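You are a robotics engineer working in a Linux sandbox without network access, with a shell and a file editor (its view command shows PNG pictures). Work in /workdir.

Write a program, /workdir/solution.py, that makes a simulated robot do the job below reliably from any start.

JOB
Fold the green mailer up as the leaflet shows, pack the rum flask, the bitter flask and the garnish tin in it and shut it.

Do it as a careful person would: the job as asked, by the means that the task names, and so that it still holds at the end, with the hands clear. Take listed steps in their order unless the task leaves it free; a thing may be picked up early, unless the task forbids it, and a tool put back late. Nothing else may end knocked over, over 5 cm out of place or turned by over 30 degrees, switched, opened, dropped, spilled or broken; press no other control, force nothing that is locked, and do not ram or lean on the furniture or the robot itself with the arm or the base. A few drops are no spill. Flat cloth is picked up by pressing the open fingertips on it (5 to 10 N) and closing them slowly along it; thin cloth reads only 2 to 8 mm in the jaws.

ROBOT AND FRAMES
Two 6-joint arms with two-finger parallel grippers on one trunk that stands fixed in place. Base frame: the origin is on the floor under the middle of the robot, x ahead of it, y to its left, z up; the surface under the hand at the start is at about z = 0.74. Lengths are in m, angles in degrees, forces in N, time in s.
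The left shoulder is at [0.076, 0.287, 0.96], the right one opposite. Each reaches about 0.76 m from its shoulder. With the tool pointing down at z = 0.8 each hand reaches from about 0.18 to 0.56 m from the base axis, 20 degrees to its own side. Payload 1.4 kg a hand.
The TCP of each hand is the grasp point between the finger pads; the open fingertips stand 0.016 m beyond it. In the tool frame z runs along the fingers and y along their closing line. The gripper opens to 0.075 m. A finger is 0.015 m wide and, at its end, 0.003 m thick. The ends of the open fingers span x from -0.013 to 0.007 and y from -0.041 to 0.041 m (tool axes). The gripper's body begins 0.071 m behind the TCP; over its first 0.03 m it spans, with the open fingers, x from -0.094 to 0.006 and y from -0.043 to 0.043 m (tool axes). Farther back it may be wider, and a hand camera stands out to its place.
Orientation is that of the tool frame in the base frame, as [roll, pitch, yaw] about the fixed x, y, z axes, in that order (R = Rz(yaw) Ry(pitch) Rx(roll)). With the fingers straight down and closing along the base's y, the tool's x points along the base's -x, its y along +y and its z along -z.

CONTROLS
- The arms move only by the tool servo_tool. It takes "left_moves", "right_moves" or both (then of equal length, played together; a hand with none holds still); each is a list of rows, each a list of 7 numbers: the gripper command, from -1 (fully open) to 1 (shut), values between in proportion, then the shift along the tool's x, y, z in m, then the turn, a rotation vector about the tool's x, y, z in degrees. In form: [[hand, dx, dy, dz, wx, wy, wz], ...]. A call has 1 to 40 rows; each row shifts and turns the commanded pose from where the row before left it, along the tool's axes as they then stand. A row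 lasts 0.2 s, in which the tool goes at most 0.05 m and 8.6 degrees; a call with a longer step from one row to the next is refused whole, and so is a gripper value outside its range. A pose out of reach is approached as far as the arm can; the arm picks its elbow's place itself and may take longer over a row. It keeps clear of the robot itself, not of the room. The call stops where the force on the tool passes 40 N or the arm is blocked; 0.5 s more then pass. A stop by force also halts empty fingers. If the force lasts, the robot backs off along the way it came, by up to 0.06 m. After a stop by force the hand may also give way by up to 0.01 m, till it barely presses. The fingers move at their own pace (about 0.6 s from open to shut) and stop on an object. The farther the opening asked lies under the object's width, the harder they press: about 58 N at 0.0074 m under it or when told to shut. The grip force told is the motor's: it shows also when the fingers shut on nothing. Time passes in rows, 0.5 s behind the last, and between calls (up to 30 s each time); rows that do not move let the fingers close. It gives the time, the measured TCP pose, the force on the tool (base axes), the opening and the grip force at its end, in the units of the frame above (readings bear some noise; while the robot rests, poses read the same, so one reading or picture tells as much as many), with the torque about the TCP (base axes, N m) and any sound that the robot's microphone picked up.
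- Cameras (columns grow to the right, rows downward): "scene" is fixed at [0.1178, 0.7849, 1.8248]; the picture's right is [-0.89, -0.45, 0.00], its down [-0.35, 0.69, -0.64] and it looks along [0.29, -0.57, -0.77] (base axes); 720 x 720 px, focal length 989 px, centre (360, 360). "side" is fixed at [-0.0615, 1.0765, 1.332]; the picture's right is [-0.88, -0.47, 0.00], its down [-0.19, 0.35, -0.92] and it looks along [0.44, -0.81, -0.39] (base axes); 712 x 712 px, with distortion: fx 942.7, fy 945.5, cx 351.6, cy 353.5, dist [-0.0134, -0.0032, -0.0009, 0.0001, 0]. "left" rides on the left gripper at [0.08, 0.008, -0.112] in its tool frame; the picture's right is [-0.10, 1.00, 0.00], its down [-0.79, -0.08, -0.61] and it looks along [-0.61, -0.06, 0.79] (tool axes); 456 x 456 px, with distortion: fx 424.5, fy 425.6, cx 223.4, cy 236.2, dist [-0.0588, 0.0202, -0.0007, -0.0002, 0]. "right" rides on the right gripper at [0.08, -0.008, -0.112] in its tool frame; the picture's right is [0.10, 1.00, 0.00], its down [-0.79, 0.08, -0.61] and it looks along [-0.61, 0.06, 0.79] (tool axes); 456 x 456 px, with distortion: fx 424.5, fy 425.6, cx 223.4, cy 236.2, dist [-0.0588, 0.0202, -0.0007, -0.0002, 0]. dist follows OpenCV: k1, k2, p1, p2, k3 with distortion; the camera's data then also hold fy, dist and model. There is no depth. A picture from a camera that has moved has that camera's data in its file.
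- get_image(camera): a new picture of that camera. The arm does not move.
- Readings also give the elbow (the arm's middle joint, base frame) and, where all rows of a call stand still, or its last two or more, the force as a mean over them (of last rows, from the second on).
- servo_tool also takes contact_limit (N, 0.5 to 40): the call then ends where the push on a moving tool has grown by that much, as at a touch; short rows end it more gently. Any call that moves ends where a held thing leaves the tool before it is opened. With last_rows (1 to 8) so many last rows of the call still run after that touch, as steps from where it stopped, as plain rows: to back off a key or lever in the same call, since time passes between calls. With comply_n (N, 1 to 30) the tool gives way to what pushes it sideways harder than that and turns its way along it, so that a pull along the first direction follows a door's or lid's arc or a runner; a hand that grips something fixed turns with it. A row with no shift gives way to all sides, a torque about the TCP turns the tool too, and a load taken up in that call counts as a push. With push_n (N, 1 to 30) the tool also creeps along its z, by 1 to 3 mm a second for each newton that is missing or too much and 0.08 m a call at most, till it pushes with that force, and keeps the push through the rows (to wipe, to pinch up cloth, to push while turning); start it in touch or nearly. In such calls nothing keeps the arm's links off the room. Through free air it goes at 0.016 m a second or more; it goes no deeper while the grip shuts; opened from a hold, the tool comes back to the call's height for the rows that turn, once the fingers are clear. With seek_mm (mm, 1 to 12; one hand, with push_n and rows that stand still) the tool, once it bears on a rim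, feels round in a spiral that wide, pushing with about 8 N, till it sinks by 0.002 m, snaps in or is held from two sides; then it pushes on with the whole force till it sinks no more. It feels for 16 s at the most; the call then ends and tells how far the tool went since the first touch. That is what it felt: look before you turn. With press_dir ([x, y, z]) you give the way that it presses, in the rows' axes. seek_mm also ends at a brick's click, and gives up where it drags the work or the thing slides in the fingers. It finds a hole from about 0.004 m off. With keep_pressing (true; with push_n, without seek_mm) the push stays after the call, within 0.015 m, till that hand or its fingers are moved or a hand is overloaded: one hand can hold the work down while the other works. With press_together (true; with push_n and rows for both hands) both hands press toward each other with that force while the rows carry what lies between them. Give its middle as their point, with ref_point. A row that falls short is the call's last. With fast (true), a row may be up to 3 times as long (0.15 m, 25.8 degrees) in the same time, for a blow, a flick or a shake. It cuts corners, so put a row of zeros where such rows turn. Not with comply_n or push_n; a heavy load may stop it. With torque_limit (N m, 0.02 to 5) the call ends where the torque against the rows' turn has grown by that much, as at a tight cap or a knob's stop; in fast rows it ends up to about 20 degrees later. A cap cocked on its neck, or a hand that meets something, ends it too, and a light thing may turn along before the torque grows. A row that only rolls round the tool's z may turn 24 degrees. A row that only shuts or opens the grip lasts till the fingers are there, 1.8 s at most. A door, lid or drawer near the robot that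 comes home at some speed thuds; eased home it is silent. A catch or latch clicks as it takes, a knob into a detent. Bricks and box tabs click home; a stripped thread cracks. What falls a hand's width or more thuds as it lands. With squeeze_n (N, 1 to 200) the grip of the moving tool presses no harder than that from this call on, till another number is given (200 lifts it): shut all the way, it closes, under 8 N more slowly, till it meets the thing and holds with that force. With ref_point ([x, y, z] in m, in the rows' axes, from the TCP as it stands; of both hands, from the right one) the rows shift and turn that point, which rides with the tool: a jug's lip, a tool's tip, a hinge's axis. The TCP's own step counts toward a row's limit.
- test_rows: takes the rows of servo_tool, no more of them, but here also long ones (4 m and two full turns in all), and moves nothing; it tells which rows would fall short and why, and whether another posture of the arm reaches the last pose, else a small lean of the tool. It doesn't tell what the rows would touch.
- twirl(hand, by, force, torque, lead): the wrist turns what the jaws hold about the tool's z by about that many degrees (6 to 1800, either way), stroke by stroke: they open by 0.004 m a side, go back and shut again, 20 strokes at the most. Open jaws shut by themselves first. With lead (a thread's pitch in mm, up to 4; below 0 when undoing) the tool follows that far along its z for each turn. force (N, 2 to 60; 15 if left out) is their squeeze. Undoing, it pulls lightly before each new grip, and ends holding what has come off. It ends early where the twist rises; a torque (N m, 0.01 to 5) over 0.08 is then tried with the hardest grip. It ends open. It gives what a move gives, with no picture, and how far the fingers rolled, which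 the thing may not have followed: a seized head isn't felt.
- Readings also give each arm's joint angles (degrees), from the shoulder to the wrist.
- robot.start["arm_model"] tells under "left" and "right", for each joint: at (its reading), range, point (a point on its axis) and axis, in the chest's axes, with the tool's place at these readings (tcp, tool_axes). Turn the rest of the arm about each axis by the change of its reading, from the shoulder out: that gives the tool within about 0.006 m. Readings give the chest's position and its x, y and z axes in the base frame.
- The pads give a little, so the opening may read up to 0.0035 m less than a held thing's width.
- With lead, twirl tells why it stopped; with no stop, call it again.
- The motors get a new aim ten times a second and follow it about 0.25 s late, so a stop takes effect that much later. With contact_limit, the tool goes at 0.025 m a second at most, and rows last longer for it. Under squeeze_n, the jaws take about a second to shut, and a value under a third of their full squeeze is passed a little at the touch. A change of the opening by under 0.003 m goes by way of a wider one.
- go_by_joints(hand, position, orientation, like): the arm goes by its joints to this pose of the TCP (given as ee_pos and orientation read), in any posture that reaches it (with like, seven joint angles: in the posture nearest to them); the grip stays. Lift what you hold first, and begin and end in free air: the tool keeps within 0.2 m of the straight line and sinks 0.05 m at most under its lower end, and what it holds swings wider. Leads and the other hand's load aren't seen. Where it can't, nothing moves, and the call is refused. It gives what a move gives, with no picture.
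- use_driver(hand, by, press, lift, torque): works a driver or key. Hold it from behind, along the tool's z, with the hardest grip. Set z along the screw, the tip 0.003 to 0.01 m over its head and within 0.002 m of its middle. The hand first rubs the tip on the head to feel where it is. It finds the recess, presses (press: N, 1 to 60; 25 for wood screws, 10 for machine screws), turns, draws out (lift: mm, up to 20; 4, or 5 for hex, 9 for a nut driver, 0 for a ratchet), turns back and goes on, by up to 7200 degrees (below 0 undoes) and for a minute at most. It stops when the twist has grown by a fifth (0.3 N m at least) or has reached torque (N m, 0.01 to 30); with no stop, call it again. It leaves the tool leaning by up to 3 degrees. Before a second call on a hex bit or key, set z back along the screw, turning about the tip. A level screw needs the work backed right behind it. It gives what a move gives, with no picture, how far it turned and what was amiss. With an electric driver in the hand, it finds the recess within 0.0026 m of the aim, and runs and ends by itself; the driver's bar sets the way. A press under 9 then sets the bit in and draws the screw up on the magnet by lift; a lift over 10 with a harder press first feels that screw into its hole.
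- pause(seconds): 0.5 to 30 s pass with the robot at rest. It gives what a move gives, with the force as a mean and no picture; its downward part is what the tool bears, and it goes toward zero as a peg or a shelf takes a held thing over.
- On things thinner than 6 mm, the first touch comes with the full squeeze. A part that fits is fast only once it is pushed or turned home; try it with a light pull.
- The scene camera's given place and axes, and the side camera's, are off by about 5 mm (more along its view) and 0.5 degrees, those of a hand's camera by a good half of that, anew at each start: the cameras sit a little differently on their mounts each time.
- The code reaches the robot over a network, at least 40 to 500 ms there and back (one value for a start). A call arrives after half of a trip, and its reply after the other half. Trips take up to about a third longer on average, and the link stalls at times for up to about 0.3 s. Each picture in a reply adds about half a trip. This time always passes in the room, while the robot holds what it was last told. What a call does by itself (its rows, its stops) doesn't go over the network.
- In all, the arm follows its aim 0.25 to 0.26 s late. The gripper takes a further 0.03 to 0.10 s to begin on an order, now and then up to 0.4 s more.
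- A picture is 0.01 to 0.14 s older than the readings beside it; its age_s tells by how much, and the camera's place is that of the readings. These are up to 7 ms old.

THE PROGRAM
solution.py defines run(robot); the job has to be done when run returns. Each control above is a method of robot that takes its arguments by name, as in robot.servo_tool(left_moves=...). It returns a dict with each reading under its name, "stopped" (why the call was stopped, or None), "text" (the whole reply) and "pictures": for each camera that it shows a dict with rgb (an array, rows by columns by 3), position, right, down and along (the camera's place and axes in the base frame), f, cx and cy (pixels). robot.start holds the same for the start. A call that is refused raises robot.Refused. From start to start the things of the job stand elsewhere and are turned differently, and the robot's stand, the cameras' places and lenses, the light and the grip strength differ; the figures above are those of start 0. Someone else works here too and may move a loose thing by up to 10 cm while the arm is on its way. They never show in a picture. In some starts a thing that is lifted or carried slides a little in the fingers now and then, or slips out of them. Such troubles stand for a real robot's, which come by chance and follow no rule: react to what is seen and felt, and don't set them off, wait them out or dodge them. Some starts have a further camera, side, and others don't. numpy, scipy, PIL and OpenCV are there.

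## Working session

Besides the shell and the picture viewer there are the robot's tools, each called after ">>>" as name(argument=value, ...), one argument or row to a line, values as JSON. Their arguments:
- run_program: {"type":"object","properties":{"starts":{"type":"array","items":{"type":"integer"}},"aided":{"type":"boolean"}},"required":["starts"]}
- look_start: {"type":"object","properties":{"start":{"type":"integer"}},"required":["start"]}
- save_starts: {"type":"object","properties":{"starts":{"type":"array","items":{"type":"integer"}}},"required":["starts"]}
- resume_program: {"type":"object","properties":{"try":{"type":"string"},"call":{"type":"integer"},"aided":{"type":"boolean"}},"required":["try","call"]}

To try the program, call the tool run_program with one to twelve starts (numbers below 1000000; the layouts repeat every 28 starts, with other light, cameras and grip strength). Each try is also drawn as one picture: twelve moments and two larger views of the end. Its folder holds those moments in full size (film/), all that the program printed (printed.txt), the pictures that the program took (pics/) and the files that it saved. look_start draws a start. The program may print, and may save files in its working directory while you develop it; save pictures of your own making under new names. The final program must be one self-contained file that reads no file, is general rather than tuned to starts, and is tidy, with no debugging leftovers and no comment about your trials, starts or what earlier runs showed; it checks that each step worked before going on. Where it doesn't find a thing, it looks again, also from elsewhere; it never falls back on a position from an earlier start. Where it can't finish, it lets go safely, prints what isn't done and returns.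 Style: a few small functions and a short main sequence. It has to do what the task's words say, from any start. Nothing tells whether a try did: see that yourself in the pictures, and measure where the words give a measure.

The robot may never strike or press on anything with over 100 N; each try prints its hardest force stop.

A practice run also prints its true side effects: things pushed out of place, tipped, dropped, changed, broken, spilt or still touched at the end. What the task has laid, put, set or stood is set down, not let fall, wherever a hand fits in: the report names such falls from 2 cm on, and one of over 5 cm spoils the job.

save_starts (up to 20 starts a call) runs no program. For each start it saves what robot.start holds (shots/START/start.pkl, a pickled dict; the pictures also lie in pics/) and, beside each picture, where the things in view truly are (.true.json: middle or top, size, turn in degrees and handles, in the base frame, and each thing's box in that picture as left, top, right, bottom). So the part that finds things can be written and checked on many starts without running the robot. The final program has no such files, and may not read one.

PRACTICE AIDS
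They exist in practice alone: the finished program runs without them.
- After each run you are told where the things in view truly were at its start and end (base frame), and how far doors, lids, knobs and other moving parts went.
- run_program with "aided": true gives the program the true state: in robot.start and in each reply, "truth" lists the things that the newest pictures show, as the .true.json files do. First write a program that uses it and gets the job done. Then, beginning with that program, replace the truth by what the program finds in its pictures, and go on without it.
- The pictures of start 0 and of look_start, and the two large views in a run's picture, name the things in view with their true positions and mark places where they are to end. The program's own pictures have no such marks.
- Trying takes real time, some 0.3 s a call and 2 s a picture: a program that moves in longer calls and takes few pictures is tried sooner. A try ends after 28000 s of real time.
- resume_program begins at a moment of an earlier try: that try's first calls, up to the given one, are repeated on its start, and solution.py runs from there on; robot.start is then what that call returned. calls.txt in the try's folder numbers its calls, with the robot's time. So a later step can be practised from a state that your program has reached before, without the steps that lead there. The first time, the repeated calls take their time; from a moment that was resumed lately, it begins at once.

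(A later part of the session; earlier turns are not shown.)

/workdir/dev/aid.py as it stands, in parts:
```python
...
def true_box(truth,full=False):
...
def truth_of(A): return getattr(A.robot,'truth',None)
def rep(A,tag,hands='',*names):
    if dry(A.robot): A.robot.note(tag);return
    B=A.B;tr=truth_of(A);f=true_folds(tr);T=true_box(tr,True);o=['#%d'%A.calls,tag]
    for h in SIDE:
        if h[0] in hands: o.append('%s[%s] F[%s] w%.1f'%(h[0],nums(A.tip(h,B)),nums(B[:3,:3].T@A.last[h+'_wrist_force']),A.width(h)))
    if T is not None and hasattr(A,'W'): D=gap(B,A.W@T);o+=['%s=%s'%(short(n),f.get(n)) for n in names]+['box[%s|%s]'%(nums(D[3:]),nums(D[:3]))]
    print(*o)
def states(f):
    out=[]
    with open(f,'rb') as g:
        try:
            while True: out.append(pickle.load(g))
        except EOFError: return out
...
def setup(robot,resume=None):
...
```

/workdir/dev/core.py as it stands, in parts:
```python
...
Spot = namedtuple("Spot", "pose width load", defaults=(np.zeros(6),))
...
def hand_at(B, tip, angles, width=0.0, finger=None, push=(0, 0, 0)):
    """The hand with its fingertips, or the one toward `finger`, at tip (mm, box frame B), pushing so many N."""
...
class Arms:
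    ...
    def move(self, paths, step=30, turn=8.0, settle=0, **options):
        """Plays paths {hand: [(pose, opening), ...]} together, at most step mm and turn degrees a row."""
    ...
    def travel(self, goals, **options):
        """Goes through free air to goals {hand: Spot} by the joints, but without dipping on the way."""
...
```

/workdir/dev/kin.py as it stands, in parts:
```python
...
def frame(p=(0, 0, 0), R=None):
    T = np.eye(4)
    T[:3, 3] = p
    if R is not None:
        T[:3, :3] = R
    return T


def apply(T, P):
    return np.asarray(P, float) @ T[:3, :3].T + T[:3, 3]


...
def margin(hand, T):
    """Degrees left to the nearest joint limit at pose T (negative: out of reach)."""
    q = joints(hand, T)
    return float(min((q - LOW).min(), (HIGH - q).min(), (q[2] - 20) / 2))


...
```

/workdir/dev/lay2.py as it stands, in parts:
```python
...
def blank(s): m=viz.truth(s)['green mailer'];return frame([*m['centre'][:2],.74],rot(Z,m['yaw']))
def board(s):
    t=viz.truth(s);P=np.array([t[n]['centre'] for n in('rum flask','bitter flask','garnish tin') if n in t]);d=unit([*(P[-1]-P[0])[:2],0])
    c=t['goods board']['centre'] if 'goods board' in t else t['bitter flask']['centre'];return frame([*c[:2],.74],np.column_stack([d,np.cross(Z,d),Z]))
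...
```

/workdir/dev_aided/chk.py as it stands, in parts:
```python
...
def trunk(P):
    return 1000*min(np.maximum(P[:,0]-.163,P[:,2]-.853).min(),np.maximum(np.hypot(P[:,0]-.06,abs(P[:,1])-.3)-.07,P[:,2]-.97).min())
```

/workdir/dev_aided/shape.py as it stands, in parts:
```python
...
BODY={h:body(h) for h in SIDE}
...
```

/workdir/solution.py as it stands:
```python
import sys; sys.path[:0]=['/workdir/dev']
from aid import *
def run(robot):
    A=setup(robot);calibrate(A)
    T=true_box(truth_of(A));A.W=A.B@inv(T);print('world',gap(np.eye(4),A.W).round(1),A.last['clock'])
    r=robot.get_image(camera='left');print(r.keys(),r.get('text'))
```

```bash
cd /workdir; cat > dev/t.py <<'E'
from lay2 import *
FIRST=frame((.42,.21,.74))
for s in range(28):
    B=blank(s);o=[];w=gap(B,FIRST)[2]
    way=[frame(B[:3,3]+(FIRST-B)[:3,3]*t,rot(Z,w*t)@B[:3,:3]) for t in np.linspace(0,1,11)]
    for h in SIDE:
        for c in(180,0):
            r=[]
            for x in(-35,35):
                m=min(margin(h,hand_at(B,(x,y,3),(0,l,c),ww).pose) for y,l,ww in((-87,-3,75),(-75,27,0),(-125,-38,0)))
                m2=margin(h,hand_at(B,(x,-87,60),(0,0,c)).pose)
                k=np.argmin(np.r_[[margin(h,hand_at(C,(x,-56,45),(0,0,c)).pose) for C in way],-9]>2)
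                r.append('%4.0f%4.0f/%2d'%(max(m,-99),max(m2,-99),k))
            o.append(h[0]+'%3d'%c+' '.join(r))
    b=board(s)
    print('%2d'%s,B[:2,3].round(2),'%4.0f'%-w,' |'.join(o[:3]))
E
python3 dev/t.py
```

```text
 0 [0.44 0.19] -125 l180  -6   6/11   -1  19/11 |l  0  17  45/ 5   12  48/ 4 |r180 -73 -57/ 0  -58 -56/ 0
 1 [0.44 0.29]  -46 l180  31  47/11   23  39/11 |l  0 -51 -18/ 0  -54 -27/ 0 |r180 -99 -47/ 0  -99 -40/ 0
 2 [ 0.46 -0.02]  -11 l180 -99 -19/ 0  -99 -52/ 0 |l  0 -78 -21/ 0  -99 -26/ 0 |r180  -1  30/ 7  -33  16/ 2
 3 [0.35 0.12]  -96 l180  12  45/11   28  48/11 |l  0 -11  10/ 2  -30  -5/ 0 |r180 -61 -42/ 0  -61 -39/ 0
 4 [0.48 0.12]  -76 l180  11  38/11  -13  28/11 |l  0 -22  -7/ 0  -30 -15/ 0 |r180 -65  -7/ 0  -49  -0/ 0
 5 [0.35 0.17]  -86 l180  11  40/11   29  49/11 |l  0 -24   8/ 1  -41  -8/ 0 |r180 -48 -34/ 0  -45 -29/ 0
 6 [ 0.4  -0.02]  -69 l180  20  29/11  -12  10/11 |l  0 -54 -44/ 0  -55 -47/ 0 |r180  -2   6/ 8    9  18/ 7
 7 [0.34 0.25]  -80 l180  -2  30/11   15  39/11 |l  0 -96  23/ 2  -38   3/ 1 |r180 -65 -32/ 0  -40 -28/ 0
 8 [0.47 0.05]  117 l180 -94 -22/ 0  -73 -16/ 0 |l  0 -99 -37/ 0  -99  -7/ 7 |r180 -99 -52/ 0  -99 -62/ 0
 9 [0.44 0.15] -111 l180   6  30/11   10  42/11 |l  0  10  42/ 4    6  30/ 3 |r180 -57 -51/ 0  -56 -49/ 0
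10 [0.38 0.12]  -52 l180  40  44/11   28  33/11 |l  0 -52 -50/ 0  -54 -52/ 0 |r180 -34  12/ 6  -28  21/ 5
11 [0.46 0.04]  -74 l180   8  31/11  -26  16/11 |l  0 -43 -23/ 0  -47 -29/ 0 |r180 -27   1/ 7  -14   9/ 6
12 [0.47 0.17]  -60 l180  22  40/11    8  29/11 |l  0 -46 -21/ 0  -50 -28/ 0 |r180 -86  -6/ 0  -77   8/ 0
13 [0.53 0.27]   45 l180 -99  -7/11  -99 -31/ 0 |l  0 -99   1/ 0  -99  -6/ 0 |r180 -99 -99/ 0  -99 -99/ 0
14 [0.48 0.19] -130 l180 -13  -1/ 0    1  10/11 |l  0   8  37/ 5   15  44/ 4 |r180 -92 -58/ 0  -61 -54/ 0
15 [0.46 0.29]   -4 l180  17  34/11  -14  19/11 |l  0 -56 -50/ 0  -57 -52/ 0 |r180 -99 -66/ 0  -99 -89/ 0
16 [0.4  0.13] -111 l180   1  38/11   10  48/11 |l  0  -0  36/ 3   -1  22/ 2 |r180 -54 -53/ 0  -53 -52/ 0
17 [0.39 0.06] -110 l180  13  47/11   15  43/11 |l  0   2  21/ 2   -1   9/ 1 |r180 -53 -49/ 0  -52 -47/ 0
18 [0.51 0.28]  147 l180 -78 -22/ 0  -57 -16/ 0 |l  0 -99 -20/ 0  -85  12/ 7 |r180 -99 -99/ 0  -99 -99/ 0
19 [0.48 0.24] -112 l180   6  12/11    7  24/11 |l  0   9  41/ 4   14  45/ 4 |r180 -87 -71/ 0  -56 -52/ 0
20 [0.46 0.16]  -22 l180  11  30/11  -26  12/11 |l  0 -57 -51/ 0  -58 -52/ 0 |r180 -80  -4/ 0  -94 -18/ 0
21 [0.47 0.1 ] -113 l180   6  33/11    3  40/11 |l  0   5  38/ 3    6  27/ 3 |r180 -60 -48/ 0  -60 -45/ 0
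22 [0.42 0.21] -105 l180  -4  30/11    2  44/11 |l  0   2  45/ 4   -4  31/ 3 |r180 -59 -50/ 0  -59 -48/ 0
23 [0.43 0.26]  -86 l180   1  44/11   13  48/11 |l  0  -4  31/ 3   -1  17/ 2 |r180 -95 -45/ 0  -67 -27/ 0
24 [0.45 0.12]  -84 l180  16  43/11    7  35/11 |l  0 -13   1/ 1  -24  -9/ 0 |r180 -45 -18/ 0  -23 -12/ 0
25 [0.51 0.13]   20 l180 -99 -12/ 0  -99 -39/ 0 |l  0 -94  -8/ 0  -99 -14/ 0 |r180 -70 -44/ 0  -99 -81/ 0
26 [0.43 0.07]  -97 l180  13  43/11    5  36/11 |l  0   2  10/ 1  -12  -1/ 0 |r180 -46 -31/ 0  -43 -26/ 0
27 [0.56 0.23]  140 l180 -99 -21/ 0  -89 -16/ 0 |l  0 -99 -51/ 0  -99 -21/ 0 |r180 -99 -99/ 0  -99 -99/ 0
```

```bash
cd /workdir; grep -il "drag\|slide" runs/0[0-3]*/solution.py dev/steps_old.py; for r in 003 004 005 006 007 008; do echo "== $r"; cat runs/${r}_*/solution.py | tail -22 | cut -c1-200; cat runs/${r}_*/printed.txt | cut -c1-200 | head -14; done 2>/dev/null | head -190
```

```text
== 003
import numpy as np, time, pickle
def run(robot):
    print(dir(robot))
    print(robot.start.keys())
    print(robot.start.get('truth'))
    def show(r):
        print({k:v for k,v in r.items() if k not in('pictures','text','truth','arm_model')}, list(r.get('pictures',{})), 'truth' in r)
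    t=time.time()
    r=robot.servo_tool(left_moves=[[1,0,0,0,0,0,0]]*3); print(r['text']); show(r); print(time.time()-t)
    for i in range(3):
        r=robot.servo_tool(left_moves=[[1,0,0,0,0,0,0]]*2); print(r['left_ee_pos'],r['left_orientation'],r['clock'],time.time()-t)
    for i in range(4):
        r=robot.servo_tool(left_moves=[[1,-0.03,0,0.02,0,0,0]]*1); print(r['left_ee_pos'],r['left_orientation'],r['left_wrist_force'],r['clock'],time.time()-t)
    for i in range(4):
        r=robot.servo_tool(left_moves=[[1,0.03,0,-0.02,0,0,0]]*1); print(r['left_ee_pos'],r['left_orientation'],r['left_wrist_force'],r['clock'],time.time()-t)
    for i in range(6):
        r=robot.servo_tool(left_moves=[[1,0.0,0.002,0,0,0,0]]*1); print(r['left_ee_pos'],r['left_orientation'],r['left_wrist_force'],r['clock'],time.time()-t)
    r=robot.pause(seconds=1); show(r)
    r=robot.get_image(camera='left'); print(r['text']); show(r); print(time.time()-t)
    r=robot.get_image(camera='side');print(time.time()-t)
    r=robot.test_rows(left_moves=[[1,-0.5,0,0.1,0,0,0]]); print(r)
['Refused', '__class__', '__delattr__', '__dict__', '__dir__', '__doc__', '__eq__', '__firstlineno__', '__format__', '__ge__', '__getattr__', '__getattribute__', '__getstate__', '__gt__', '__hash__', 
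dict_keys(['stopped', 'text', 'clock', 'left_ee_pos', 'left_orientation', 'left_wrist_force', 'left_torque', 'left_gripper_width', 'left_finger_force', 'left_joint angles', 'left_elbow', 'right_ee_pos
[{'name': 'green mailer', 'centre': [0.434, 0.072, 0.741], 'size': [0.196, 0.113, 0.003], 'yaw': -97.0, 'tilt': 0, 'foot_top_z': [0.74, 0.743]}, {'name': 'rum flask', 'centre': [0.603, -0.36, 0.76], '
clock: 1.7
left_ee_pos: [0.2685, 0.0468, 0.9871]
left_orientation: [-179.6, -0.1, 179.7]
left_wrist_force: [0.1, -0.6, 0.8]
left_mean force: [0.32, -0.57, 0.13]
left_torque: [0.0, 0.01, 0.0]
left_gripper_width: 0.0
left_finger_force: 41.1
left_joint angles: [45.0, 18.8, 0.0, 80.9, 80.0, 89.7, 44.7]
left_elbow: [0.1348, 0.2242, 1.2125]
right_ee_pos: [0.28, -0.573, 0.9534]
== 004
    # right hand looks at the left gripper
    b.go({'left':[down([.36,.06,.95],-20)],'right':[down([.30,-.25,.95],30)]},{'left':-1,'right':-1})
    b.go({'right':[down([.36,-.10,.97],85,-45)]}); b.show('a','right'); print(b.last['right_joint angles'],joints('right',b.pose('right')))
    b.go({'left':[down([.36,.06,.95],0)]}); b.pic('right'); b.pic('side')
    b.go({'left':[down([.36,.06,.95],0)]},{'left':1}); b.pic('right')
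    b.go({'left':[down([.36,.06,.95],-90)]},{'left':1}); b.pic('right')
    b.go({'left':[down([.36,.06,.95],-90)]},{'left':-1}); b.pic('right');b.pic('side')
    b.go({'right':[down([.30,-.25,.95],30)]})
    for p,yaw,tilt in [([.40,.07,1.0],0,20),([.36,.07,.92],0,0),([.36,.17,.85],0,0),([.36,-.03,.85],0,0),([.48,.07,.85],0,0),([.43,.07,.80],-90,0),([.43,.07,.80],-45,0),([.43,.07,.80],45,0),([.43,.07,
        b.go({'left':[down(p,yaw,tilt)]}); b.show('look','left'); b.pic('left')
    b.go({'left':[down([.43,.07,.775])]},{'left':1}); b.pic('left')
    b.go({'left':[down([.43,.07,.74])]},step=0.005,contact_limit=5); b.show('touch','left'); print(b.last['text'][:300])
    for i in range(2):
        b.go({'left':[b.cmd['left']]*3}); b.show('still','left')
    for i in range(4):
        b.go({'left':[frame([0,0,-.002])@b.cmd['left']]}); b.show('deeper','left')
    for i in range(2):
        b.go({'left':[b.cmd['left']]*3}); b.show('still','left')
    b.pic('left');b.pic('side')
    for i in range(7):
        b.go({'left':[frame([0,0,.002])@b.cmd['left']]}); b.show('up','left')
    b.save()
a right p [ 0.359  -0.1009  0.9702] err [-1.  -0.9  0.2] [-0.2  0.3 -0.4] F [-4.7, -1.8, -1.0] w 0.0749 t 5.0
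[21.3, 2.9, 0.0, 109.3, 43.9, 50.9, -54.5] [ 21.2583522    2.92665087 109.21282568  44.0429505   50.86013264
 -54.63151191]
look left p [0.3666 0.0616 0.9595] err [-33.4  -8.4 -40.5] [-12.6 -13.3 -72.9] F [-3.0, 3.0, -1.7] w 0.0747 t 17.3
look left p [0.36   0.0756 0.8702] err [  0.    5.6 -49.8] [-12.5 -13.  -72.7] F [2.2, -1.4, 0.2] w 0.0747 t 18.8
look left p [0.4588 0.083  0.7997] err [ 98.8 -87.  -50.3] [-12.4 -13.2 -72.7] F [-5.2, 2.7, 0.3] w 0.0747 t 20.6
look left p [0.2659 0.0268 0.8081] err [-94.1  56.8 -41.9] [-12.9 -12.9 -73. ] F [2.3, -3.5, -1.6] w 0.0747 t 22.5
look left p [ 0.3958 -0.0544  0.8395] err [ -84.2 -124.4  -10.5] [-12.5 -13.1 -72.7] F [-5.1, 5.3, -0.5] w 0.0747 t 24.2
look left p [ 0.3842 -0.0232  0.7755] err [-45.8 -93.2 -24.5] [-12.9 -13.  -72.7] F [3.8, -3.6, -2.6] w 0.0747 t 27.7
look left p [ 0.3843 -0.0234  0.7759] err [-45.7 -93.4 -24.1] [-12.9 -13.1 -72.8] F [-2.5, 2.5, 0.5] w 0.0747 t 29.9
look left p [ 0.3848 -0.0244  0.7768] err [-45.2 -94.4 -23.2] [-12.8 -13.3 -72.9] F [3.7, -2.4, -1.1] w 0.0747 t 33.5
look left p [ 0.3848 -0.0234  0.7752] err [-45.2 -93.4 -24.8] [-12.7 -13.  -72.4] F [2.6, -2.0, -0.7] w 0.0747 t 35.8
look left p [ 0.3872 -0.0297  0.7619] err [-42.8 -99.7 -18.1] [-12.6 -13.8 -72.8] F [-5.5, 3.4, 6.1] w 0.0747 t 37.5
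STOP stopped in row 2 (left hand): the force on the tool changed by as much as was asked; the commanded pose now lies on the row's line, as far along as the tool got
== 005
        b.jgo({h:park[h]})
    b.save()
import sys; sys.path[:0]=['/workdir/dev']
from arm0 import *
def run(robot):
    b=Bot(robot); rng=np.random.default_rng(1)
    m=tr(robot.start['truth'],'green mailer'); c=np.array(m['centre'])
    park={'left':down([.25,.5,.98],45),'right':down([.25,-.5,.98],-45)}
    b.jgo(park,{'left':-1,'right':-1}); b.pic('scene')
    for h in SIDE:
        poses=[]
        while len(poses)<22:
            R=down([0,0,0],rng.uniform(-180,180),rng.uniform(-25,55),rng.uniform(-35,35))[:3,:3]
            tgt=c+[*rng.uniform(-.08,.08,2),0]; v=R@unit([-.45,0,.89]); cam=tgt-v*rng.uniform(.25,.45)
            T=frame(cam-R@[.08,0,-.112],R)
            if margin(h,T)>5 and .84<T[2,3]<1.05 and v[2]<-.65 and T[0,3]<.55 and T[0,3]>.22: poses.append(T)
        while poses:
            i=np.argmin([abs(joints(h,T)-b.q(h)).max() for T in poses]);T=poses.pop(i)
            b.jgo({h:T}); b.pic(h)
            if np.abs(b.pose(h)-b.cmd[h]).max()>.02: print(b.last['text'][:200]); b.cmd[h]=b.pose(h)
        b.jgo({h:park[h]})
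    b.save()
STOP stopped in row 17 (right hand): the arm was blocked (forearm on something outside); the commanded pose is now the measured one
clock: 36.3
left_ee_pos: [0.4836, 0.1489, 0.8749]
left_orientation: [-173.9, -12.6, 71.5]
left_wrist_force: [-3.3, 2.5, -2.1]
left_torque: [-0.15, -0.2, -0.02]
left_gripper_width: 0.075
left_finger_fo
clock: 38.3
left_ee_pos: [0.4735, 0.2889, 0.9431]
left_orientation: [-177.7, 4.9, 70.8]
left_wrist_force: [5.5, -0.6, 0.7]
left_torque: [0.05, 0.04, 0.04]
left_gripper_width: 0.075
== 006
def run(robot):
    b=Cal(robot)
    zr,xr=lean(25,170),[0,-1,0]
    zl,xl=unit([.35,.6,-1]),[-1,0,0]
    b.jmv({'right':b.P([75,30,80],zr,xr),'left':b.P([-50,-130,80],zl,xl)},{'left':1,'right':1})
    b.touch('right',[75,30,2.8],zr,xr); b.mv({'right':[b.P([75,30,-1],zr,xr)]}); b.rep('hold','right')
    zl=unit([0,.6,-1])
    b.touch('left',[-50,-130,0],zl,xl); b.pic('side'); b.rep('down','left','front wall')
    b.mv({'left':[b.P([-50,-128,1],zl,xl)]}); b.rep('down','left','front wall')
    arc=lambda a,r,x=-50:[x,-56.5-r*np.cos(np.radians(a)),1+r*np.sin(np.radians(a))]
    for r in (66,63,60,58):
        b.mv({'left':[b.P(arc(0,r),zl,xl)]},step=.003); b.rep('in','left','front wall')
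    for a in (5,10,20,30):
        b.mv({'left':[b.P(arc(a,58),zl,xl)]},step=.003); b.rep('up','left','front wall')
    b.pic('side');b.pic('left')
    for top in (45,90,120,150):
        b.mv({'left':[b.P(arc(a,45),zl,xl) for a in range(20,top+1,5)]},step=.01); b.rep('fold','left','front wall')
        if top>80: b.pic('side')
        b.mv({'left':[b.P(arc(a,45),zl,xl) for a in range(top,4,-10)]},step=.01); b.rep('rel','left','front wall')
        b.last=robot.pause(seconds=5); b.rep('wait','left','front wall')
    b.last=robot.pause(seconds=20); b.rep('wait','left','front wall')
    b.pic('side')
touch right 10.7
hold r tip [74.8 30.8  1.1] F [ 1. -3. -0.] {} box [ 0. -0.  1.] -97.0 0 t 7.8
touch left 1.6
down l tip [ -50.4 -130.6   -0. ] F [ 1.  0. -1.] {'front wall': 0.0} box [ 0. -0.  1.] -97.0 0 t 10.8
down l tip [ -50.1 -127.7    0.7] F [-0. -2.  1.] {'front wall': 0.0} box [ 0. -0.  1.] -97.0 0 t 12.0
in l tip [ -49.3 -122.5    1.4] F [-1. -2.  2.] {'front wall': 0.0} box [ 0. -0.  1.] -97.0 0 t 13.1
in l tip [ -50.2 -119.6    0.7] F [-1. -1.  1.] {'front wall': -0.0} box [-0.  2.  1.] -97.0 0 t 14.1
in l tip [ -50.6 -117.     0.5] F [-1. -4.  3.] {'front wall': -0.0} box [1. 3. 2.] -97.0 0 t 15.2
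in l tip [ -50.7 -113.7    0.7] F [-1. -3.  3.] {'front wall': -0.0} box [0. 6. 2.] -97.0 0 t 16.1
up l tip [ -50.5 -113.7    5.5] F [-0. -1. -2.] {'front wall': -0.0} box [0. 6. 2.] -97.0 0 t 17.2
up l tip [ -50.3 -113.    10.1] F [ 3.  2. -4.] {'front wall': -0.0} box [0. 6. 2.] -97.0 0 t 18.3
up l tip [ -50.1 -110.4   19.2] F [ 1. -1. -2.] {'front wall': -0.0} box [0. 6. 2.] -97.0 0 t 19.8
up l tip [ -50.4 -106.7   28.4] F [ 0. -1. -1.] {'front wall': -0.0} box [0. 6. 2.] -97.0 0 t 21.2
fold l tip [-50.  -87.7  31.1] F [-1. -1. -2.] {'front wall': -0.0} box [0. 6. 2.] -97.0 0 t 23.8
== 007
from arm1 import *
def run(robot):
    b=Cal(robot)
    zr,xr=lean(25,170),[0,-1,0]
    zl,xl=unit([.35,.6,-1]),[-1,0,0]
    b.jmv({'right':b.P([75,30,80],zr,xr),'left':b.P([-50,-130,80],zl,xl)},{'left':1,'right':1})
    b.touch('right',[75,30,2.8],zr,xr); b.mv({'right':[b.P([75,30,-4],zr,xr)]}); b.rep('hold','right')
    zl=unit([0,.6,-1])
    b.touch('left',[-50,-130,0],zl,xl); b.pic('side'); b.rep('down','left','front wall')
    b.mv({'left':[b.P([-50,-128,1],zl,xl)]}); b.rep('down','left','front wall')
    arc=lambda a,r,x=-50:[x,-56.5-r*np.cos(np.radians(a)),1+r*np.sin(np.radians(a))]
    for r in (64,61,58):
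        b.mv({'left':[b.P(arc(0,r),zl,xl)]},step=.003); b.rep('in','left','front wall')
    for a in (5,10,20,30):
        b.mv({'left':[b.P(arc(a,58),zl,xl)]},step=.003); b.rep('up','left','front wall')
    b.pic('side');b.pic('left')
    for top in (45,90,120,150):
        b.mv({'left':[b.P(arc(a,45),zl,xl) for a in range(20,top+1,5)]},step=.01); b.rep('fold','left','front wall')
        if top>80: b.pic('side')
        b.mv({'left':[b.P(arc(a,45),zl,xl) for a in range(top,4,-10)]},step=.01); b.rep('rel','left','front wall')
        b.last=robot.pause(seconds=5); b.rep('wait','left','front wall')
    b.pic('side')
touch right 0.8 lag 3.8 [-2.7, -2.2, 5.5]
hold r tip [73.6 27.9  1.5] F [ 1. -1.  7.] {} box [ 0. -0.  1.] -97.0 0 t 8.6
touch left 1.1 lag 3.9 [-10.2, -0.6, 19.2]
down l tip [ -50.1 -130.3   -1. ] F [  2. -10.  19.] {'front wall': 0.0} box [ 0. -0.  1.] -97.0 0 t 11.8
down l tip [ -50.8 -128.8    0.5] F [ 0. -1. -1.] {'front wall': 0.0} box [ 0. -0.  1.] -97.0 0 t 12.9
in l tip [ -50.  -120.9    1.4] F [-1. -4.  5.] {'front wall': -0.0} box [ 0. -0.  1.] -97.0 0 t 14.2
in l tip [ -50.9 -119.7    1.2] F [ 0. -9. 11.] {'front wall': -0.0} box [ 0. -0.  1.] -97.0 0 t 15.3
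in l tip [ -52.4 -117.5    1.4] F [ 0. -7.  8.] {'front wall': -0.0} box [-0.  1.  1.] -97.0 0 t 16.3
up l tip [ -50.4 -114.8    5.5] F [ 0.  1. -2.] {'front wall': -0.0} box [-0.  1.  1.] -97.0 0 t 17.4
up l tip [ -50.4 -113.1   10.4] F [ 1. -0. -1.] {'front wall': 0.0} box [-0.  1.  1.] -97.0 0 t 18.5
up l tip [ -50.4 -111.8   20.5] F [ 1. -0. -2.] {'front wall': 0.0} box [-0.  1.  1.] -97.0 0 t 19.9
up l tip [ -49.7 -106.3   29.5] F [ 0.  0. -2.] {'front wall': 0.0} box [-0.  1.  1.] -97.0 0 t 21.4
fold l tip [-49.8 -87.4  32.7] F [ 0. -0. -2.] {'front wall': 0.0} box [-0.  1.  1.] -97.0 0 t 24.1
rel l tip [ -49.5 -101.5    5.3] F [-1. -2.  2.] {'front wall': 0.0} box [-0.  1.  1.] -97.0 0 t 25.8
== 008
import sys; sys.path[:0]=['/workdir/dev']
from arm1 import *
def run(robot):
    b=Cal(robot)
    zr,xr=lean(25,170),[0,-1,0]
```

```bash
cd /workdir; cat > solution.py <<'E'
import sys; sys.path[:0]=['/workdir/dev']
from aid import *
def run(robot):
    A=setup(robot);A.B=true_box(truth_of(A));A.W=np.eye(4);h='left'
    for f,w,lean in((6,75,0),(12,75,0),(25,75,0),(10,75,-20)):
        B=A.B=true_box(truth_of(A))
        P=lambda z,f=0,C=np.eye(4): hand_at(B@C,(-60,110,z),(lean,0,180),w,push=(0,0,-f))
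        A.travel({h:P(50)});A.move({h:[P(10)]});A.move({h:[P(0)]},step=5,settle=1);A.move({h:[P(2.8,f)]},step=8,settle=1);rep(A,'down %d'%f,'l')
        c=np.array([-.06,.11,0])
        A.move({h:[P(2.8,f,frame((-.03*t,0,0))) for t in(.5,1)]},step=6,settle=1);rep(A,'slid','l')
        A.move({h:[P(2.8,f,frame(c+(-.03,0,0),rot(Z,-15*t))@frame(-c)) for t in(.5,1)]},turn=3,settle=1);rep(A,'turned','l')
        A.move({h:[Spot(frame(Z*.05)@A.spot[h].pose,w)]});rep(A,'up','l')
E
```

```text
(no output)
```

>>> run_program(
  starts=[25],
  aided=true,
)

```text
start 25: the program ran to its end; ended at 41 s after 28 calls; force stops 0; side effects: none; picture: runs/059_start25/film.png
truly, at the start (base frame, m): green mailer middle [0.514, 0.134, 0.741], turned 20.0 degrees; rum flask middle [0.551, -0.317, 0.76], turned 60.0 degrees; green mailer inside top [0.513, 0.138, 0.743], turned 20.0 degrees; bitter flask middle [0.597, -0.238, 0.76], turned 56.0 degrees; garnish tin middle [0.644, -0.158, 0.759], turned 63.0 degrees; green mailer left inner wall middle [0.327, 0.066, 0.741], turned to 0.0 degrees (shut 90.0, open 0.0); green mailer left wall top middle [0.359, 0.077, 0.741], turned to 0.0 degrees (shut 90.0, open 0.0); green mailer left back ear middle [0.372, 0.174, 0.741], turned to 0.0 degrees (shut 90.0, open 0.0); green mailer left outer wall middle [0.392, 0.089, 0.741], turned to -0.0 degrees (shut 90.0, open 0.0); green mailer left lid wing middle [0.35, 0.26, 0.741], turned to 0.0 degrees (shut 90.0, open 0.0); green mailer left front ear middle [0.431, 0.012, 0.741], turned to -0.0 degrees (shut 90.0, open 0.0); green mailer back wall middle [0.484, 0.217, 0.741], turned to -0.0 degrees (shut 90.0, open 0.0); green mailer lid middle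 [0.454, 0.298, 0.741], turned to -0.0 degrees (shut 90.0, open 0.0); green mailer front wall middle [0.544, 0.052, 0.741], turned to 0.0 degrees (shut 90.0, open 0.0); green mailer tuck flap middle [0.425, 0.376, 0.741], turned to -0.0 degrees (shut 90.0, open 0.0); green mailer right back ear middle [0.597, 0.257, 0.741], turned to 0.0 degrees (shut 90.0, open 0.0)
truly, at the end (base frame, m): green mailer middle [0.486, 0.125, 0.742], turned 21.0 degrees; rum flask middle [0.551, -0.317, 0.76], turned 60.0 degrees; green mailer inside top [0.485, 0.129, 0.743], turned 21.0 degrees; bitter flask middle [0.597, -0.238, 0.76], turned 56.0 degrees; garnish tin middle [0.644, -0.158, 0.759], turned 63.0 degrees; green mailer left back ear middle [0.343, 0.162, 0.742], turned to 0.1 degrees (shut 90.0, open 0.0); green mailer left lid wing middle [0.32, 0.248, 0.742], turned to 0.2 degrees (shut 90.0, open 0.0); green mailer back wall middle [0.454, 0.207, 0.742], turned to -0.0 degrees (shut 90.0, open 0.0); green mailer lid middle [0.423, 0.288, 0.742], turned to 0.0 degrees (shut 90.0, open 0.0); green mailer left outer wall middle [0.365, 0.078, 0.742], turned to 0.0 degrees (shut 90.0, open 0.0); green mailer left wall top middle [0.333, 0.065, 0.742], turned to -0.0 degrees (shut 90.0, open 0.0); green mailer left inner wall middle [0.301, 0.053, 0.742], turned to -0.0 degrees (shut 90.0, open 0.0); green mailer tuck flap middle [0.393, 0.365, 0.742], turned to 0.1 degrees (shut 90.0, open 0.0); green mailer left front ear middle [0.406, 0.001, 0.742], turned to 0.0 degrees (shut 90.0, open 0.0); green mailer right back ear middle [0.567, 0.249, 0.742], turned to 0.0 degrees (shut 90.0, open 0.0); green mailer right lid wing middle [0.526, 0.328, 0.742], turned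 to 0.1 degrees (shut 90.0, open 0.0)
truly, parts that move: green mailer left inner wall turns from 90 (shut) to 0 (open) degrees: 0 at the start, 0 to 0 on the way, -0 at the end; green mailer left wall top turns from 90 (shut) to 0 (open) degrees: 0 at the start, 0 to 0 on the way, -0 at the end; green mailer left back ear turns from 90 (shut) to 0 (open) degrees: 0 at the start, 0 to 0.1 on the way, 0.1 at the end; green mailer left outer wall turns from 90 (shut) to 0 (open) degrees: -0 at the start, -0 to -0 on the way, 0 at the end; green mailer left lid wing turns from 90 (shut) to 0 (open) degrees: 0 at the start, 0 to 0.2 on the way, 0.2 at the end; green mailer left front ear turns from 90 (shut) to 0 (open) degrees: -0 at the start, -0 to -0 on the way, 0 at the end; green mailer back wall turns from 90 (shut) to 0 (open) degrees: -0 at the start, -0 to -0 on the way, -0 at the end; green mailer lid turns from 90 (shut) to 0 (open) degrees: -0 at the start, -0 to -0 on the way, 0 at the end
#4 down 6 l[-60 111 0] F[-0 0 0] w74.9 box[-0 0 -0|-0 0 0]
#5 slid l[-81 109 0] F[4 0 3] w74.9 box[-7 -0 0|-0 0 1]
#6 turned l[-88 110 1] F[2 -1 1] w74.9 box[-8 -0 0|0 0 1]
#7 up l[-90 110 52] F[2 1 -3] w74.9 box[-8 -0 0|0 0 1]
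#11 down 12 l[-60 111 -0] F[1 -1 5] w74.9 box[-0 0 0|-0 0 -0]
#12 slid l[-66 109 -0] F[6 -0 10] w74.9 box[-2 0 0|-0 0 0]
#13 turned l[-74 105 -0] F[6 -2 8] w74.9 box[-8 -2 0|-0 0 -1]
#14 up l[-91 110 52] F[1 -0 -1] w74.9 box[-9 -2 0|0 0 -1]
#18 down 25 l[-60 111 -2] F[-0 -2 17] w74.8 box[0 0 0|-0 0 0]
#19 slid l[-67 111 -3] F[6 1 20] w74.8 box[0 0 0|-0 0 0]
#20 turned l[-59 108 -2] F[7 4 20] w74.4 box[0 -0 0|-0 0 -0]
#21 up l[-91 110 53] F[0 -0 -2] w74.9 box[-2 -1 0|0 0 0]
#25 down 10 l[-62 109 1] F[2 -1 6] w74.8 box[-0 -0 0|-0 0 0]
#26 slid l[-88 111 2] F[3 -1 2] w74.9 box[-11 4 0|-0 0 1]
#27 turned l[-96 113 1] F[0 -3 7] w74.8 box[-11 4 0|-0 0 1]
#28 up l[-91 110 53] F[-0 0 -3] w74.9 box[-11 4 1|-0 -0 1]
```

```bash
cd /workdir; cat > dev/t.py <<'E'
from lay2 import *
from chk import BODY,trunk
FIRST=frame((.42,.21,.74))
def slack(h,spots):
    m=min(margin(h,s.pose) for s in spots)
    if m<0: return m
    return min(m,min((apply(s.pose,BODY[h])[:,2].min()-.74)*1000-4 for s in spots),min(trunk(apply(s.pose,BODY[h])) for s in spots))
for s in range(28):
    B=blank(s);o=[]
    for kind in 'rp':
      for h in SIDE:
        r=[]
        for c,x,l in product((180,0),(-75,-35,0,35,75),(-20,-10,0,10,20,30,40)):
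            k=l*np.cos(np.radians(c))
            sp=[hand_at(B,(x,-50,z),(k,a,c),w,Y) for z,a,w in((0,-3,75),(0,27,60),(40,0,75))] if kind=='r' else [hand_at(B,(x,y,z),(k,a,c),w,-Y) for y,z,a,w in((-130,3,-38,45),(-138,28,-38,45),(-56,45,0,0))]
            m=slack(h,sp);r.append((min(m,10)-abs(l)/10-abs(abs(x)-35)/30,m,c,x,l))
        o.append('%s%s%4.0f c%3d x%3d l%3d'%(kind,h[0],*max(r)[1:]) if max(r)[1]>-15 else ' '*21)
    print('%2d'%s,B[:2,3].round(2),'%4.0f'%gap(FIRST,B)[2],' |'.join(o))
E
python3 dev/t.py
```

```text
 0 [0.44 0.19] -125 rl  20 c  0 x 35 l  0 |rr  18 c  0 x 35 l 30 |pl  28 c  0 x-35 l  0 |pr  16 c  0 x 35 l 40
 1 [0.44 0.29]  -46 rl  29 c180 x-35 l  0 |                      |pl  35 c180 x 35 l  0 |                     
 2 [ 0.46 -0.02]  -11 rl  18 c180 x-35 l 20 |rr  15 c180 x-35 l 10 |pl  -8 c180 x-75 l 40 |pr  27 c180 x-35 l  0
 3 [0.35 0.12]  -96 rl  30 c180 x-35 l  0 |rr  18 c  0 x 35 l 10 |pl  -0 c180 x 35 l 30 |pr  -7 c  0 x 35 l-10
 4 [0.48 0.12]  -76 rl  10 c180 x-35 l  0 |rr -10 c  0 x 35 l 40 |pl  34 c180 x-35 l  0 |pr  13 c  0 x 35 l 20
 5 [0.35 0.17]  -86 rl  33 c180 x-35 l  0 |rr  13 c  0 x 35 l 20 |pl  -1 c180 x  0 l 20 |pr  -5 c  0 x 75 l-10
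 6 [ 0.4  -0.02]  -69 rl  20 c180 x-35 l  0 |rr  15 c180 x 35 l  0 |pl  17 c180 x 35 l 10 |pr  13 c  0 x 35 l  0
 7 [0.34 0.25]  -80 rl  33 c180 x 35 l  0 |rr  16 c  0 x 35 l 40 |pl  -2 c180 x-35 l  0 |pr  -6 c  0 x-35 l 30
 8 [0.47 0.05]  117 rl  13 c  0 x 35 l 10 |                      |pl -11 c  0 x 75 l 40 |                     
 9 [0.44 0.15] -111 rl  16 c180 x-35 l  0 |rr  22 c  0 x 35 l 30 |pl  12 c  0 x-35 l  0 |pr  16 c  0 x 35 l 20
10 [0.38 0.12]  -52 rl  40 c180 x-35 l  0 |rr -12 c  0 x-75 l 40 |pl  19 c180 x 35 l  0 |pr  21 c  0 x 35 l  0
11 [0.46 0.04]  -74 rl  22 c180 x-35 l 10 |rr  12 c  0 x-35 l 40 |pl  28 c180 x-35 l  0 |pr  23 c  0 x 35 l  0
12 [0.47 0.17]  -60 rl  20 c180 x-35 l  0 |                      |pl  35 c180 x-35 l  0 |pr  -3 c180 x 35 l-20
13 [0.53 0.27]   45 rl  16 c180 x-35 l 20 |rr   6 c180 x-75 l 40 |                      |pr  -6 c180 x-75 l 40
14 [0.48 0.19] -130 rl  14 c  0 x 35 l  0 |rr  23 c  0 x 35 l 40 |pl  34 c  0 x-35 l  0 |pr  21 c  0 x 75 l 40
15 [0.46 0.29]   -4 rl  35 c180 x-35 l  0 |                      |pl  13 c180 x-35 l  0 |                     
16 [0.4  0.13] -111 rl  22 c  0 x 35 l  0 |rr  23 c  0 x 35 l 20 |pl  12 c  0 x-75 l-10 |pr  15 c  0 x-35 l 30
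17 [0.39 0.06] -110 rl  20 c  0 x-35 l  0 |rr  15 c  0 x 35 l  0 |pl   8 c180 x-75 l  0 |pr  11 c  0 x-35 l 20
18 [0.51 0.28]  147 rl  11 c  0 x 35 l  0 |                      |pl   8 c  0 x 75 l 40 |                     
19 [0.48 0.24] -112 rl  15 c180 x 35 l  0 |rr  19 c  0 x 75 l 40 |pl  29 c  0 x-35 l  0 |pr  13 c  0 x 35 l 40
20 [0.46 0.16]  -22 rl  31 c180 x-35 l  0 |                      |pl  26 c180 x-35 l 10 |pr   9 c  0 x-75 l-10
21 [0.47 0.1 ] -113 rl  11 c  0 x 75 l-20 |rr  10 c  0 x 35 l 20 |pl  23 c180 x 35 l  0 |pr  21 c  0 x 35 l 20
22 [0.42 0.21] -105 rl  24 c180 x-35 l  0 |rr  13 c  0 x 35 l 30 |pl  11 c  0 x-35 l-10 |pr  11 c  0 x 35 l 30
23 [0.43 0.26]  -86 rl  24 c  0 x-35 l  0 |rr  -1 c  0 x 75 l 40 |pl  15 c180 x 35 l  0 |pr  16 c  0 x 35 l 40
24 [0.45 0.12]  -84 rl  15 c180 x-35 l  0 |rr  19 c  0 x 35 l 40 |pl  33 c180 x-35 l  0 |pr  15 c  0 x 35 l 10
25 [0.51 0.13]   20 rl  17 c180 x-35 l 20 |rr  22 c180 x-35 l 40 |                      |pr  19 c180 x-35 l 30
26 [0.43 0.07]  -97 rl  12 c180 x-35 l  0 |rr  20 c  0 x 35 l 20 |pl  27 c180 x-35 l  0 |pr  15 c  0 x 35 l  0
27 [0.56 0.23]  140 rl  15 c  0 x 35 l 20 |                      |                      |                     
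```

```bash
cd /workdir; grep -h "rest w\|clamp\|upright\|free fr" runs/0[2-4]*/printed.txt | cut -c1-150 | head -50; for r in 009 010 011 012 013 014 015 016; do echo "== $r"; cat runs/${r}_*/printed.txt | cut -c1-150 | grep -i "front" | awk 'NR%2==0' | head -9; done 2>/dev/null | head -90
```

```text
clamp l[-32 -104 9] e[-1 2 1] F[-0 -1 -0] w8.4 front=11.4 box[0 8 0|0.3 -0.0 -0.1]
upright l[-31 -50 53] e[-1 6 5] F[-2 -4 5] w3.4 front=73.5 box[2 24 -0|0.5 0.0 0.6]
clamp l[-35 -81 28] e[1 17 17] F[-0 -0 9] w2.8 front=42.5 box[-3 11 0|0.2 -0.0 1.5]
upright l[-36 -52 47] e[-1 4 2] F[-2 -3 0] w2.4 front=85.7 box[-1 8 1|-1.1 -0.0 0.7]
upright l[-39 -61 51] e[-4 -4 2] F[-2 -4 3] w4.0 front=47.2 box[0 32 3|-2.8 -0.0 -1.8]
clamp l[-35 -79 28] e[0 17 18] F[1 -5 11] w3.1 front=41.2 box[-3 14 0|0.4 0.0 1.8]
upright l[-36 -50 45] e[-1 6 2] F[-1 -1 2] w2.7 front=86.3 box[-2 12 0|0.2 0.0 1.5]
#9 rest w 66 44 fr=3.5 box[1 0 0|0 -0 0]
#16 rest w 66 51 fr=8.7 box[1 4 0|0 0 -0]
#23 rest w 64 59 fr=13.4 box[0 1 0|0 -0 0]
#30 rest w 63 58 fr=16.3 box[-0 1 0|0 -0 0]
#35 clamp l[-35 -85 24] F[0 -4 8] w5.1 fr=31.7 box[-1 17 -0|0 -0 1]
#36 upright l[-37 -48 50] F[-1 -1 4] w2.6 fr=85.2 box[-1 14 0|0 0 1]
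#40 free fr=46.5 box[0 7 -0|0 -0 -0]
#48 rest w 66 59 flap=10.5 box[-0 -5 0|0 -0 0]
#55 rest w 63 55 flap=16.8 box[-0 -5 0|0 -0 0]
#75 clamp l[25 -85 31] F[1 -1 0] w0.0 fr=36.2 box[2 -23 0|0 -0 0]
#76 upright l[25 -56 42] F[5 -1 -1] w0.0 fr=36.2 box[2 -23 0|0 -0 0]
#80 free fr=36.2 box[0 1 -0|0 0 0]
#77 clamp l[24 -76 35] F[-2 1 7] w2.4 fr=66.4 box[-0 -3 -0|0 -0 1]
#78 upright l[27 -55 41] F[3 -2 1] w2.4 fr=88.0 box[1 1 0|-0 -0 1]
#82 free fr=48.4 box[-0 2 -0|0 -0 -0]
#102 clamp l[-46 -71 37] F[-0 -3 9] w2.4 fr=65.7 box[0 4 -0|0 0 -0]
#129 clamp l[-45 -70 38] F[1 -1 5] w2.5 fr=65.5 box[1 5 -0|0 0 -1]
#202 clamp r[43 -60 44] F[4 -2 1] w2.6 fr=83.0 box[-0 2 0|0 0 0]
#202 clamp r[43 -60 43] F[-3 2 1] w2.5 fr=83.0 box[-0 2 0|0 0 0]
== 009
== 010
== 011
== 012
== 013
== 014
== 015
== 016
```

```bash
cd /workdir; for s in 26 0 7 15; do tail -n 3 runs/058_start$s/calls.txt | cut -c1-150; done; python3 - <<'E'
import sys;sys.path[:0]=['dev']
from aid import *
S=states('runs/058_start26/state.pkl');print(len(S),S[-1]['calls'],S[-1]['last']['clock'],S[-1].keys());print(S[-1]['last']['text'])
E
sed -n 1,200p runs/018_start26/printed.txt | cut -c1-160 | head -30
```

```text
53 141.9 s servo_tool
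54 142.1 s get_image
55 148.7 s get_image
52 124.3 s servo_tool
53 124.5 s get_image
54 131.5 s get_image
54 129.3 s servo_tool
55 129.5 s get_image
56 136.3 s get_image
52 123.4 s servo_tool
53 123.5 s get_image
54 130.6 s get_image
54 53 141.9 dict_keys(['trunk', 'offsets', 'aim', 'spot', 'grip', 'told_mount', 'mount', 'scene', 'B', 'folds', 'calls', 'truth', 'next', 'last'])
clock: 141.9
left_ee_pos: [0.3015, 0.4508, 0.9513]
left_orientation: [179.6, 17.1, 179.9]
left_wrist_force: [0.1, 0.7, -0.1]
left_torque: [0.05, 0.03, 0.03]
left_gripper_width: 0.0752
left_finger_force: 0.0
left_joint angles: [-32.5, -2.4, 0.0, 112.8, 54.9, 81.2, -31.4]
left_elbow: [0.0696, 0.3037, 1.2264]
right_ee_pos: [0.3023, -0.3001, 0.952]
right_orientation: [180.0, 17.4, 179.9]
right_wrist_force: [2.0, 0.3, 0.1]
right_torque: [-0.01, -0.04, -0.03]
right_gripper_width: 0.0749
right_finger_force: 0.0
right_joint angles: [0.0, -12.8, 0.0, 121.8, 53.7, 90.0, 0.1]
right_elbow: [0.0214, -0.298, 1.2177]
right joints allow a turn about the tool's z of: [120.0, -120.0]
chest position: [0.0, -0.0, 0.9599]
chest axes: [[1.0, 0.0, 0.0], [0.0, 1.0, 0.0], [0.0, 0.0, 1.0]]
press l[0 0 0] e[0 0 4] F[2 4 6] w75.2 box[0 -0 -0|0.0 -0.0 0.0]
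left10 l[-2 1 1] e[7 1 5] F[5 2 8] w74.6 box[0 -0 -0|0.1 -0.2 0.0]
left30 l[-15 2 2] e[14 2 7] F[5 3 9] w74.6 box[-8 -0 0|-0.0 -0.0 -0.4]
left50 l[-36 2 2] e[13 2 7] F[4 1 8] w74.7 box[-23 -1 0|-0.0 0.0 -1.0]
back40 l[-35 2 1] e[5 2 5] F[1 -2 7] w74.8 box[-23 -1 0|-0.0 0.0 -1.0]
back20 l[-27 0 1] e[-6 -0 5] F[-4 -2 7] w74.7 box[-20 -1 0|-0.0 0.0 -0.9]
back0 l[-9 -1 2] e[-9 -1 5] F[-5 -3 7] w74.7 box[-8 -3 0|-0.0 -0.1 -0.3]
turn10 l[-7 -7 1] e[-7 -6 5] F[-1 2 8] w74.7 box[-8 -3 0|-0.0 -0.1 -0.3]
turn30 l[-3 -16 2] e[-3 -15 6] F[-0 1 8] w74.7 box[-8 -3 0|-0.0 -0.0 -0.3]
turn0 l[-5 0 1] e[-5 0 5] F[-5 -2 7] w74.7 box[-7 -2 0|-0.0 -0.1 -0.1]
turn-10 l[-2 5 1] e[-2 5 5] F[-3 -3 7] w74.8 box[-7 -3 0|-0.0 0.1 -0.3]
press l[-3 -0 -0] e[-3 -0 9] F[-3 3 14] w74.7 box[-6 -3 0|-0.0 0.0 -0.3]
front10 l[-2 -2 -1] e[-2 8 9] F[-3 6 15] w74.4 box[-6 -3 0|-0.0 0.0 -0.3]
front30 l[-2 -5 -1] e[-2 23 9] F[-6 6 18] w74.1 box[-6 -3 0|-0.0 0.0 -0.2]
front50 l[-0 -12 -2] e[-1 35 8] F[-5 8 18] w74.8 box[-4 -6 0|0.0 0.0 -0.3]
front40 l[0 -10 -1] e[-0 28 9] F[-4 3 17] w74.3 box[-4 -6 0|0.0 0.0 -0.3]
front20 l[0 -8 -1] e[0 11 9] F[-3 1 16] w74.4 box[-4 -6 0|-0.0 0.0 -0.3]
front0 l[-1 -6 -1] e[-1 -5 9] F[-3 -4 13] w74.9 box[-4 -7 0|-0.0 0.0 -0.4]
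light l[-1 -5 2] e[-1 -5 2] F[-0 -0 1] w75.2 box[-4 -7 0|-0.0 0.0 -0.4]
both20 l[-16 1 2] e[4 1 2] F[0 0 1] w75.2 box[-7 -7 0|-0.0 0.0 -0.4]
both40 l[-37 2 1] e[2 2 2] F[2 1 1] w75.3 box[-13 -10 0|-0.0 0.0 -0.7]
both0 l[0 1 1] e[0 1 1] F[-2 -3 2] w75.3 box[-11 -10 0|-0.0 0.0 -0.6]
up l[-1 -0 49] e[-1 -0 -1] F[0 -0 -2] w75.3 box[-11 -10 0|-0.0 0.0 -0.6]
0.3 [(35, np.float64(0.4), [14.0, 44.0, 165.0, -83.0, 101.0, -82.0], [0.192, 0.268, 0.908]), (45, np.float64(0.34), [17.0, 29.0, 174.0, -67.0, 102.0, -78.0], [0
0.15 [(25, np.float64(0.42), [45.0, 50.0, 146.0, -72.0, 130.0, -67.0], [0.211, 0.148, 0.878]), (35, np.float64(0.36), [52.0, 37.0, 152.0, -50.0, 130.0, -53.0], 
0 [(25, np.float64(0.38), [66.0, 52.0, 118.0, -31.0, 146.0, -47.0], [0.195, -0.001, 0.893]), (35, np.float64(0.36), [66.0, 46.0, 117.0, -12.0, 139.0, -37.0], [0
every row is in reach
```

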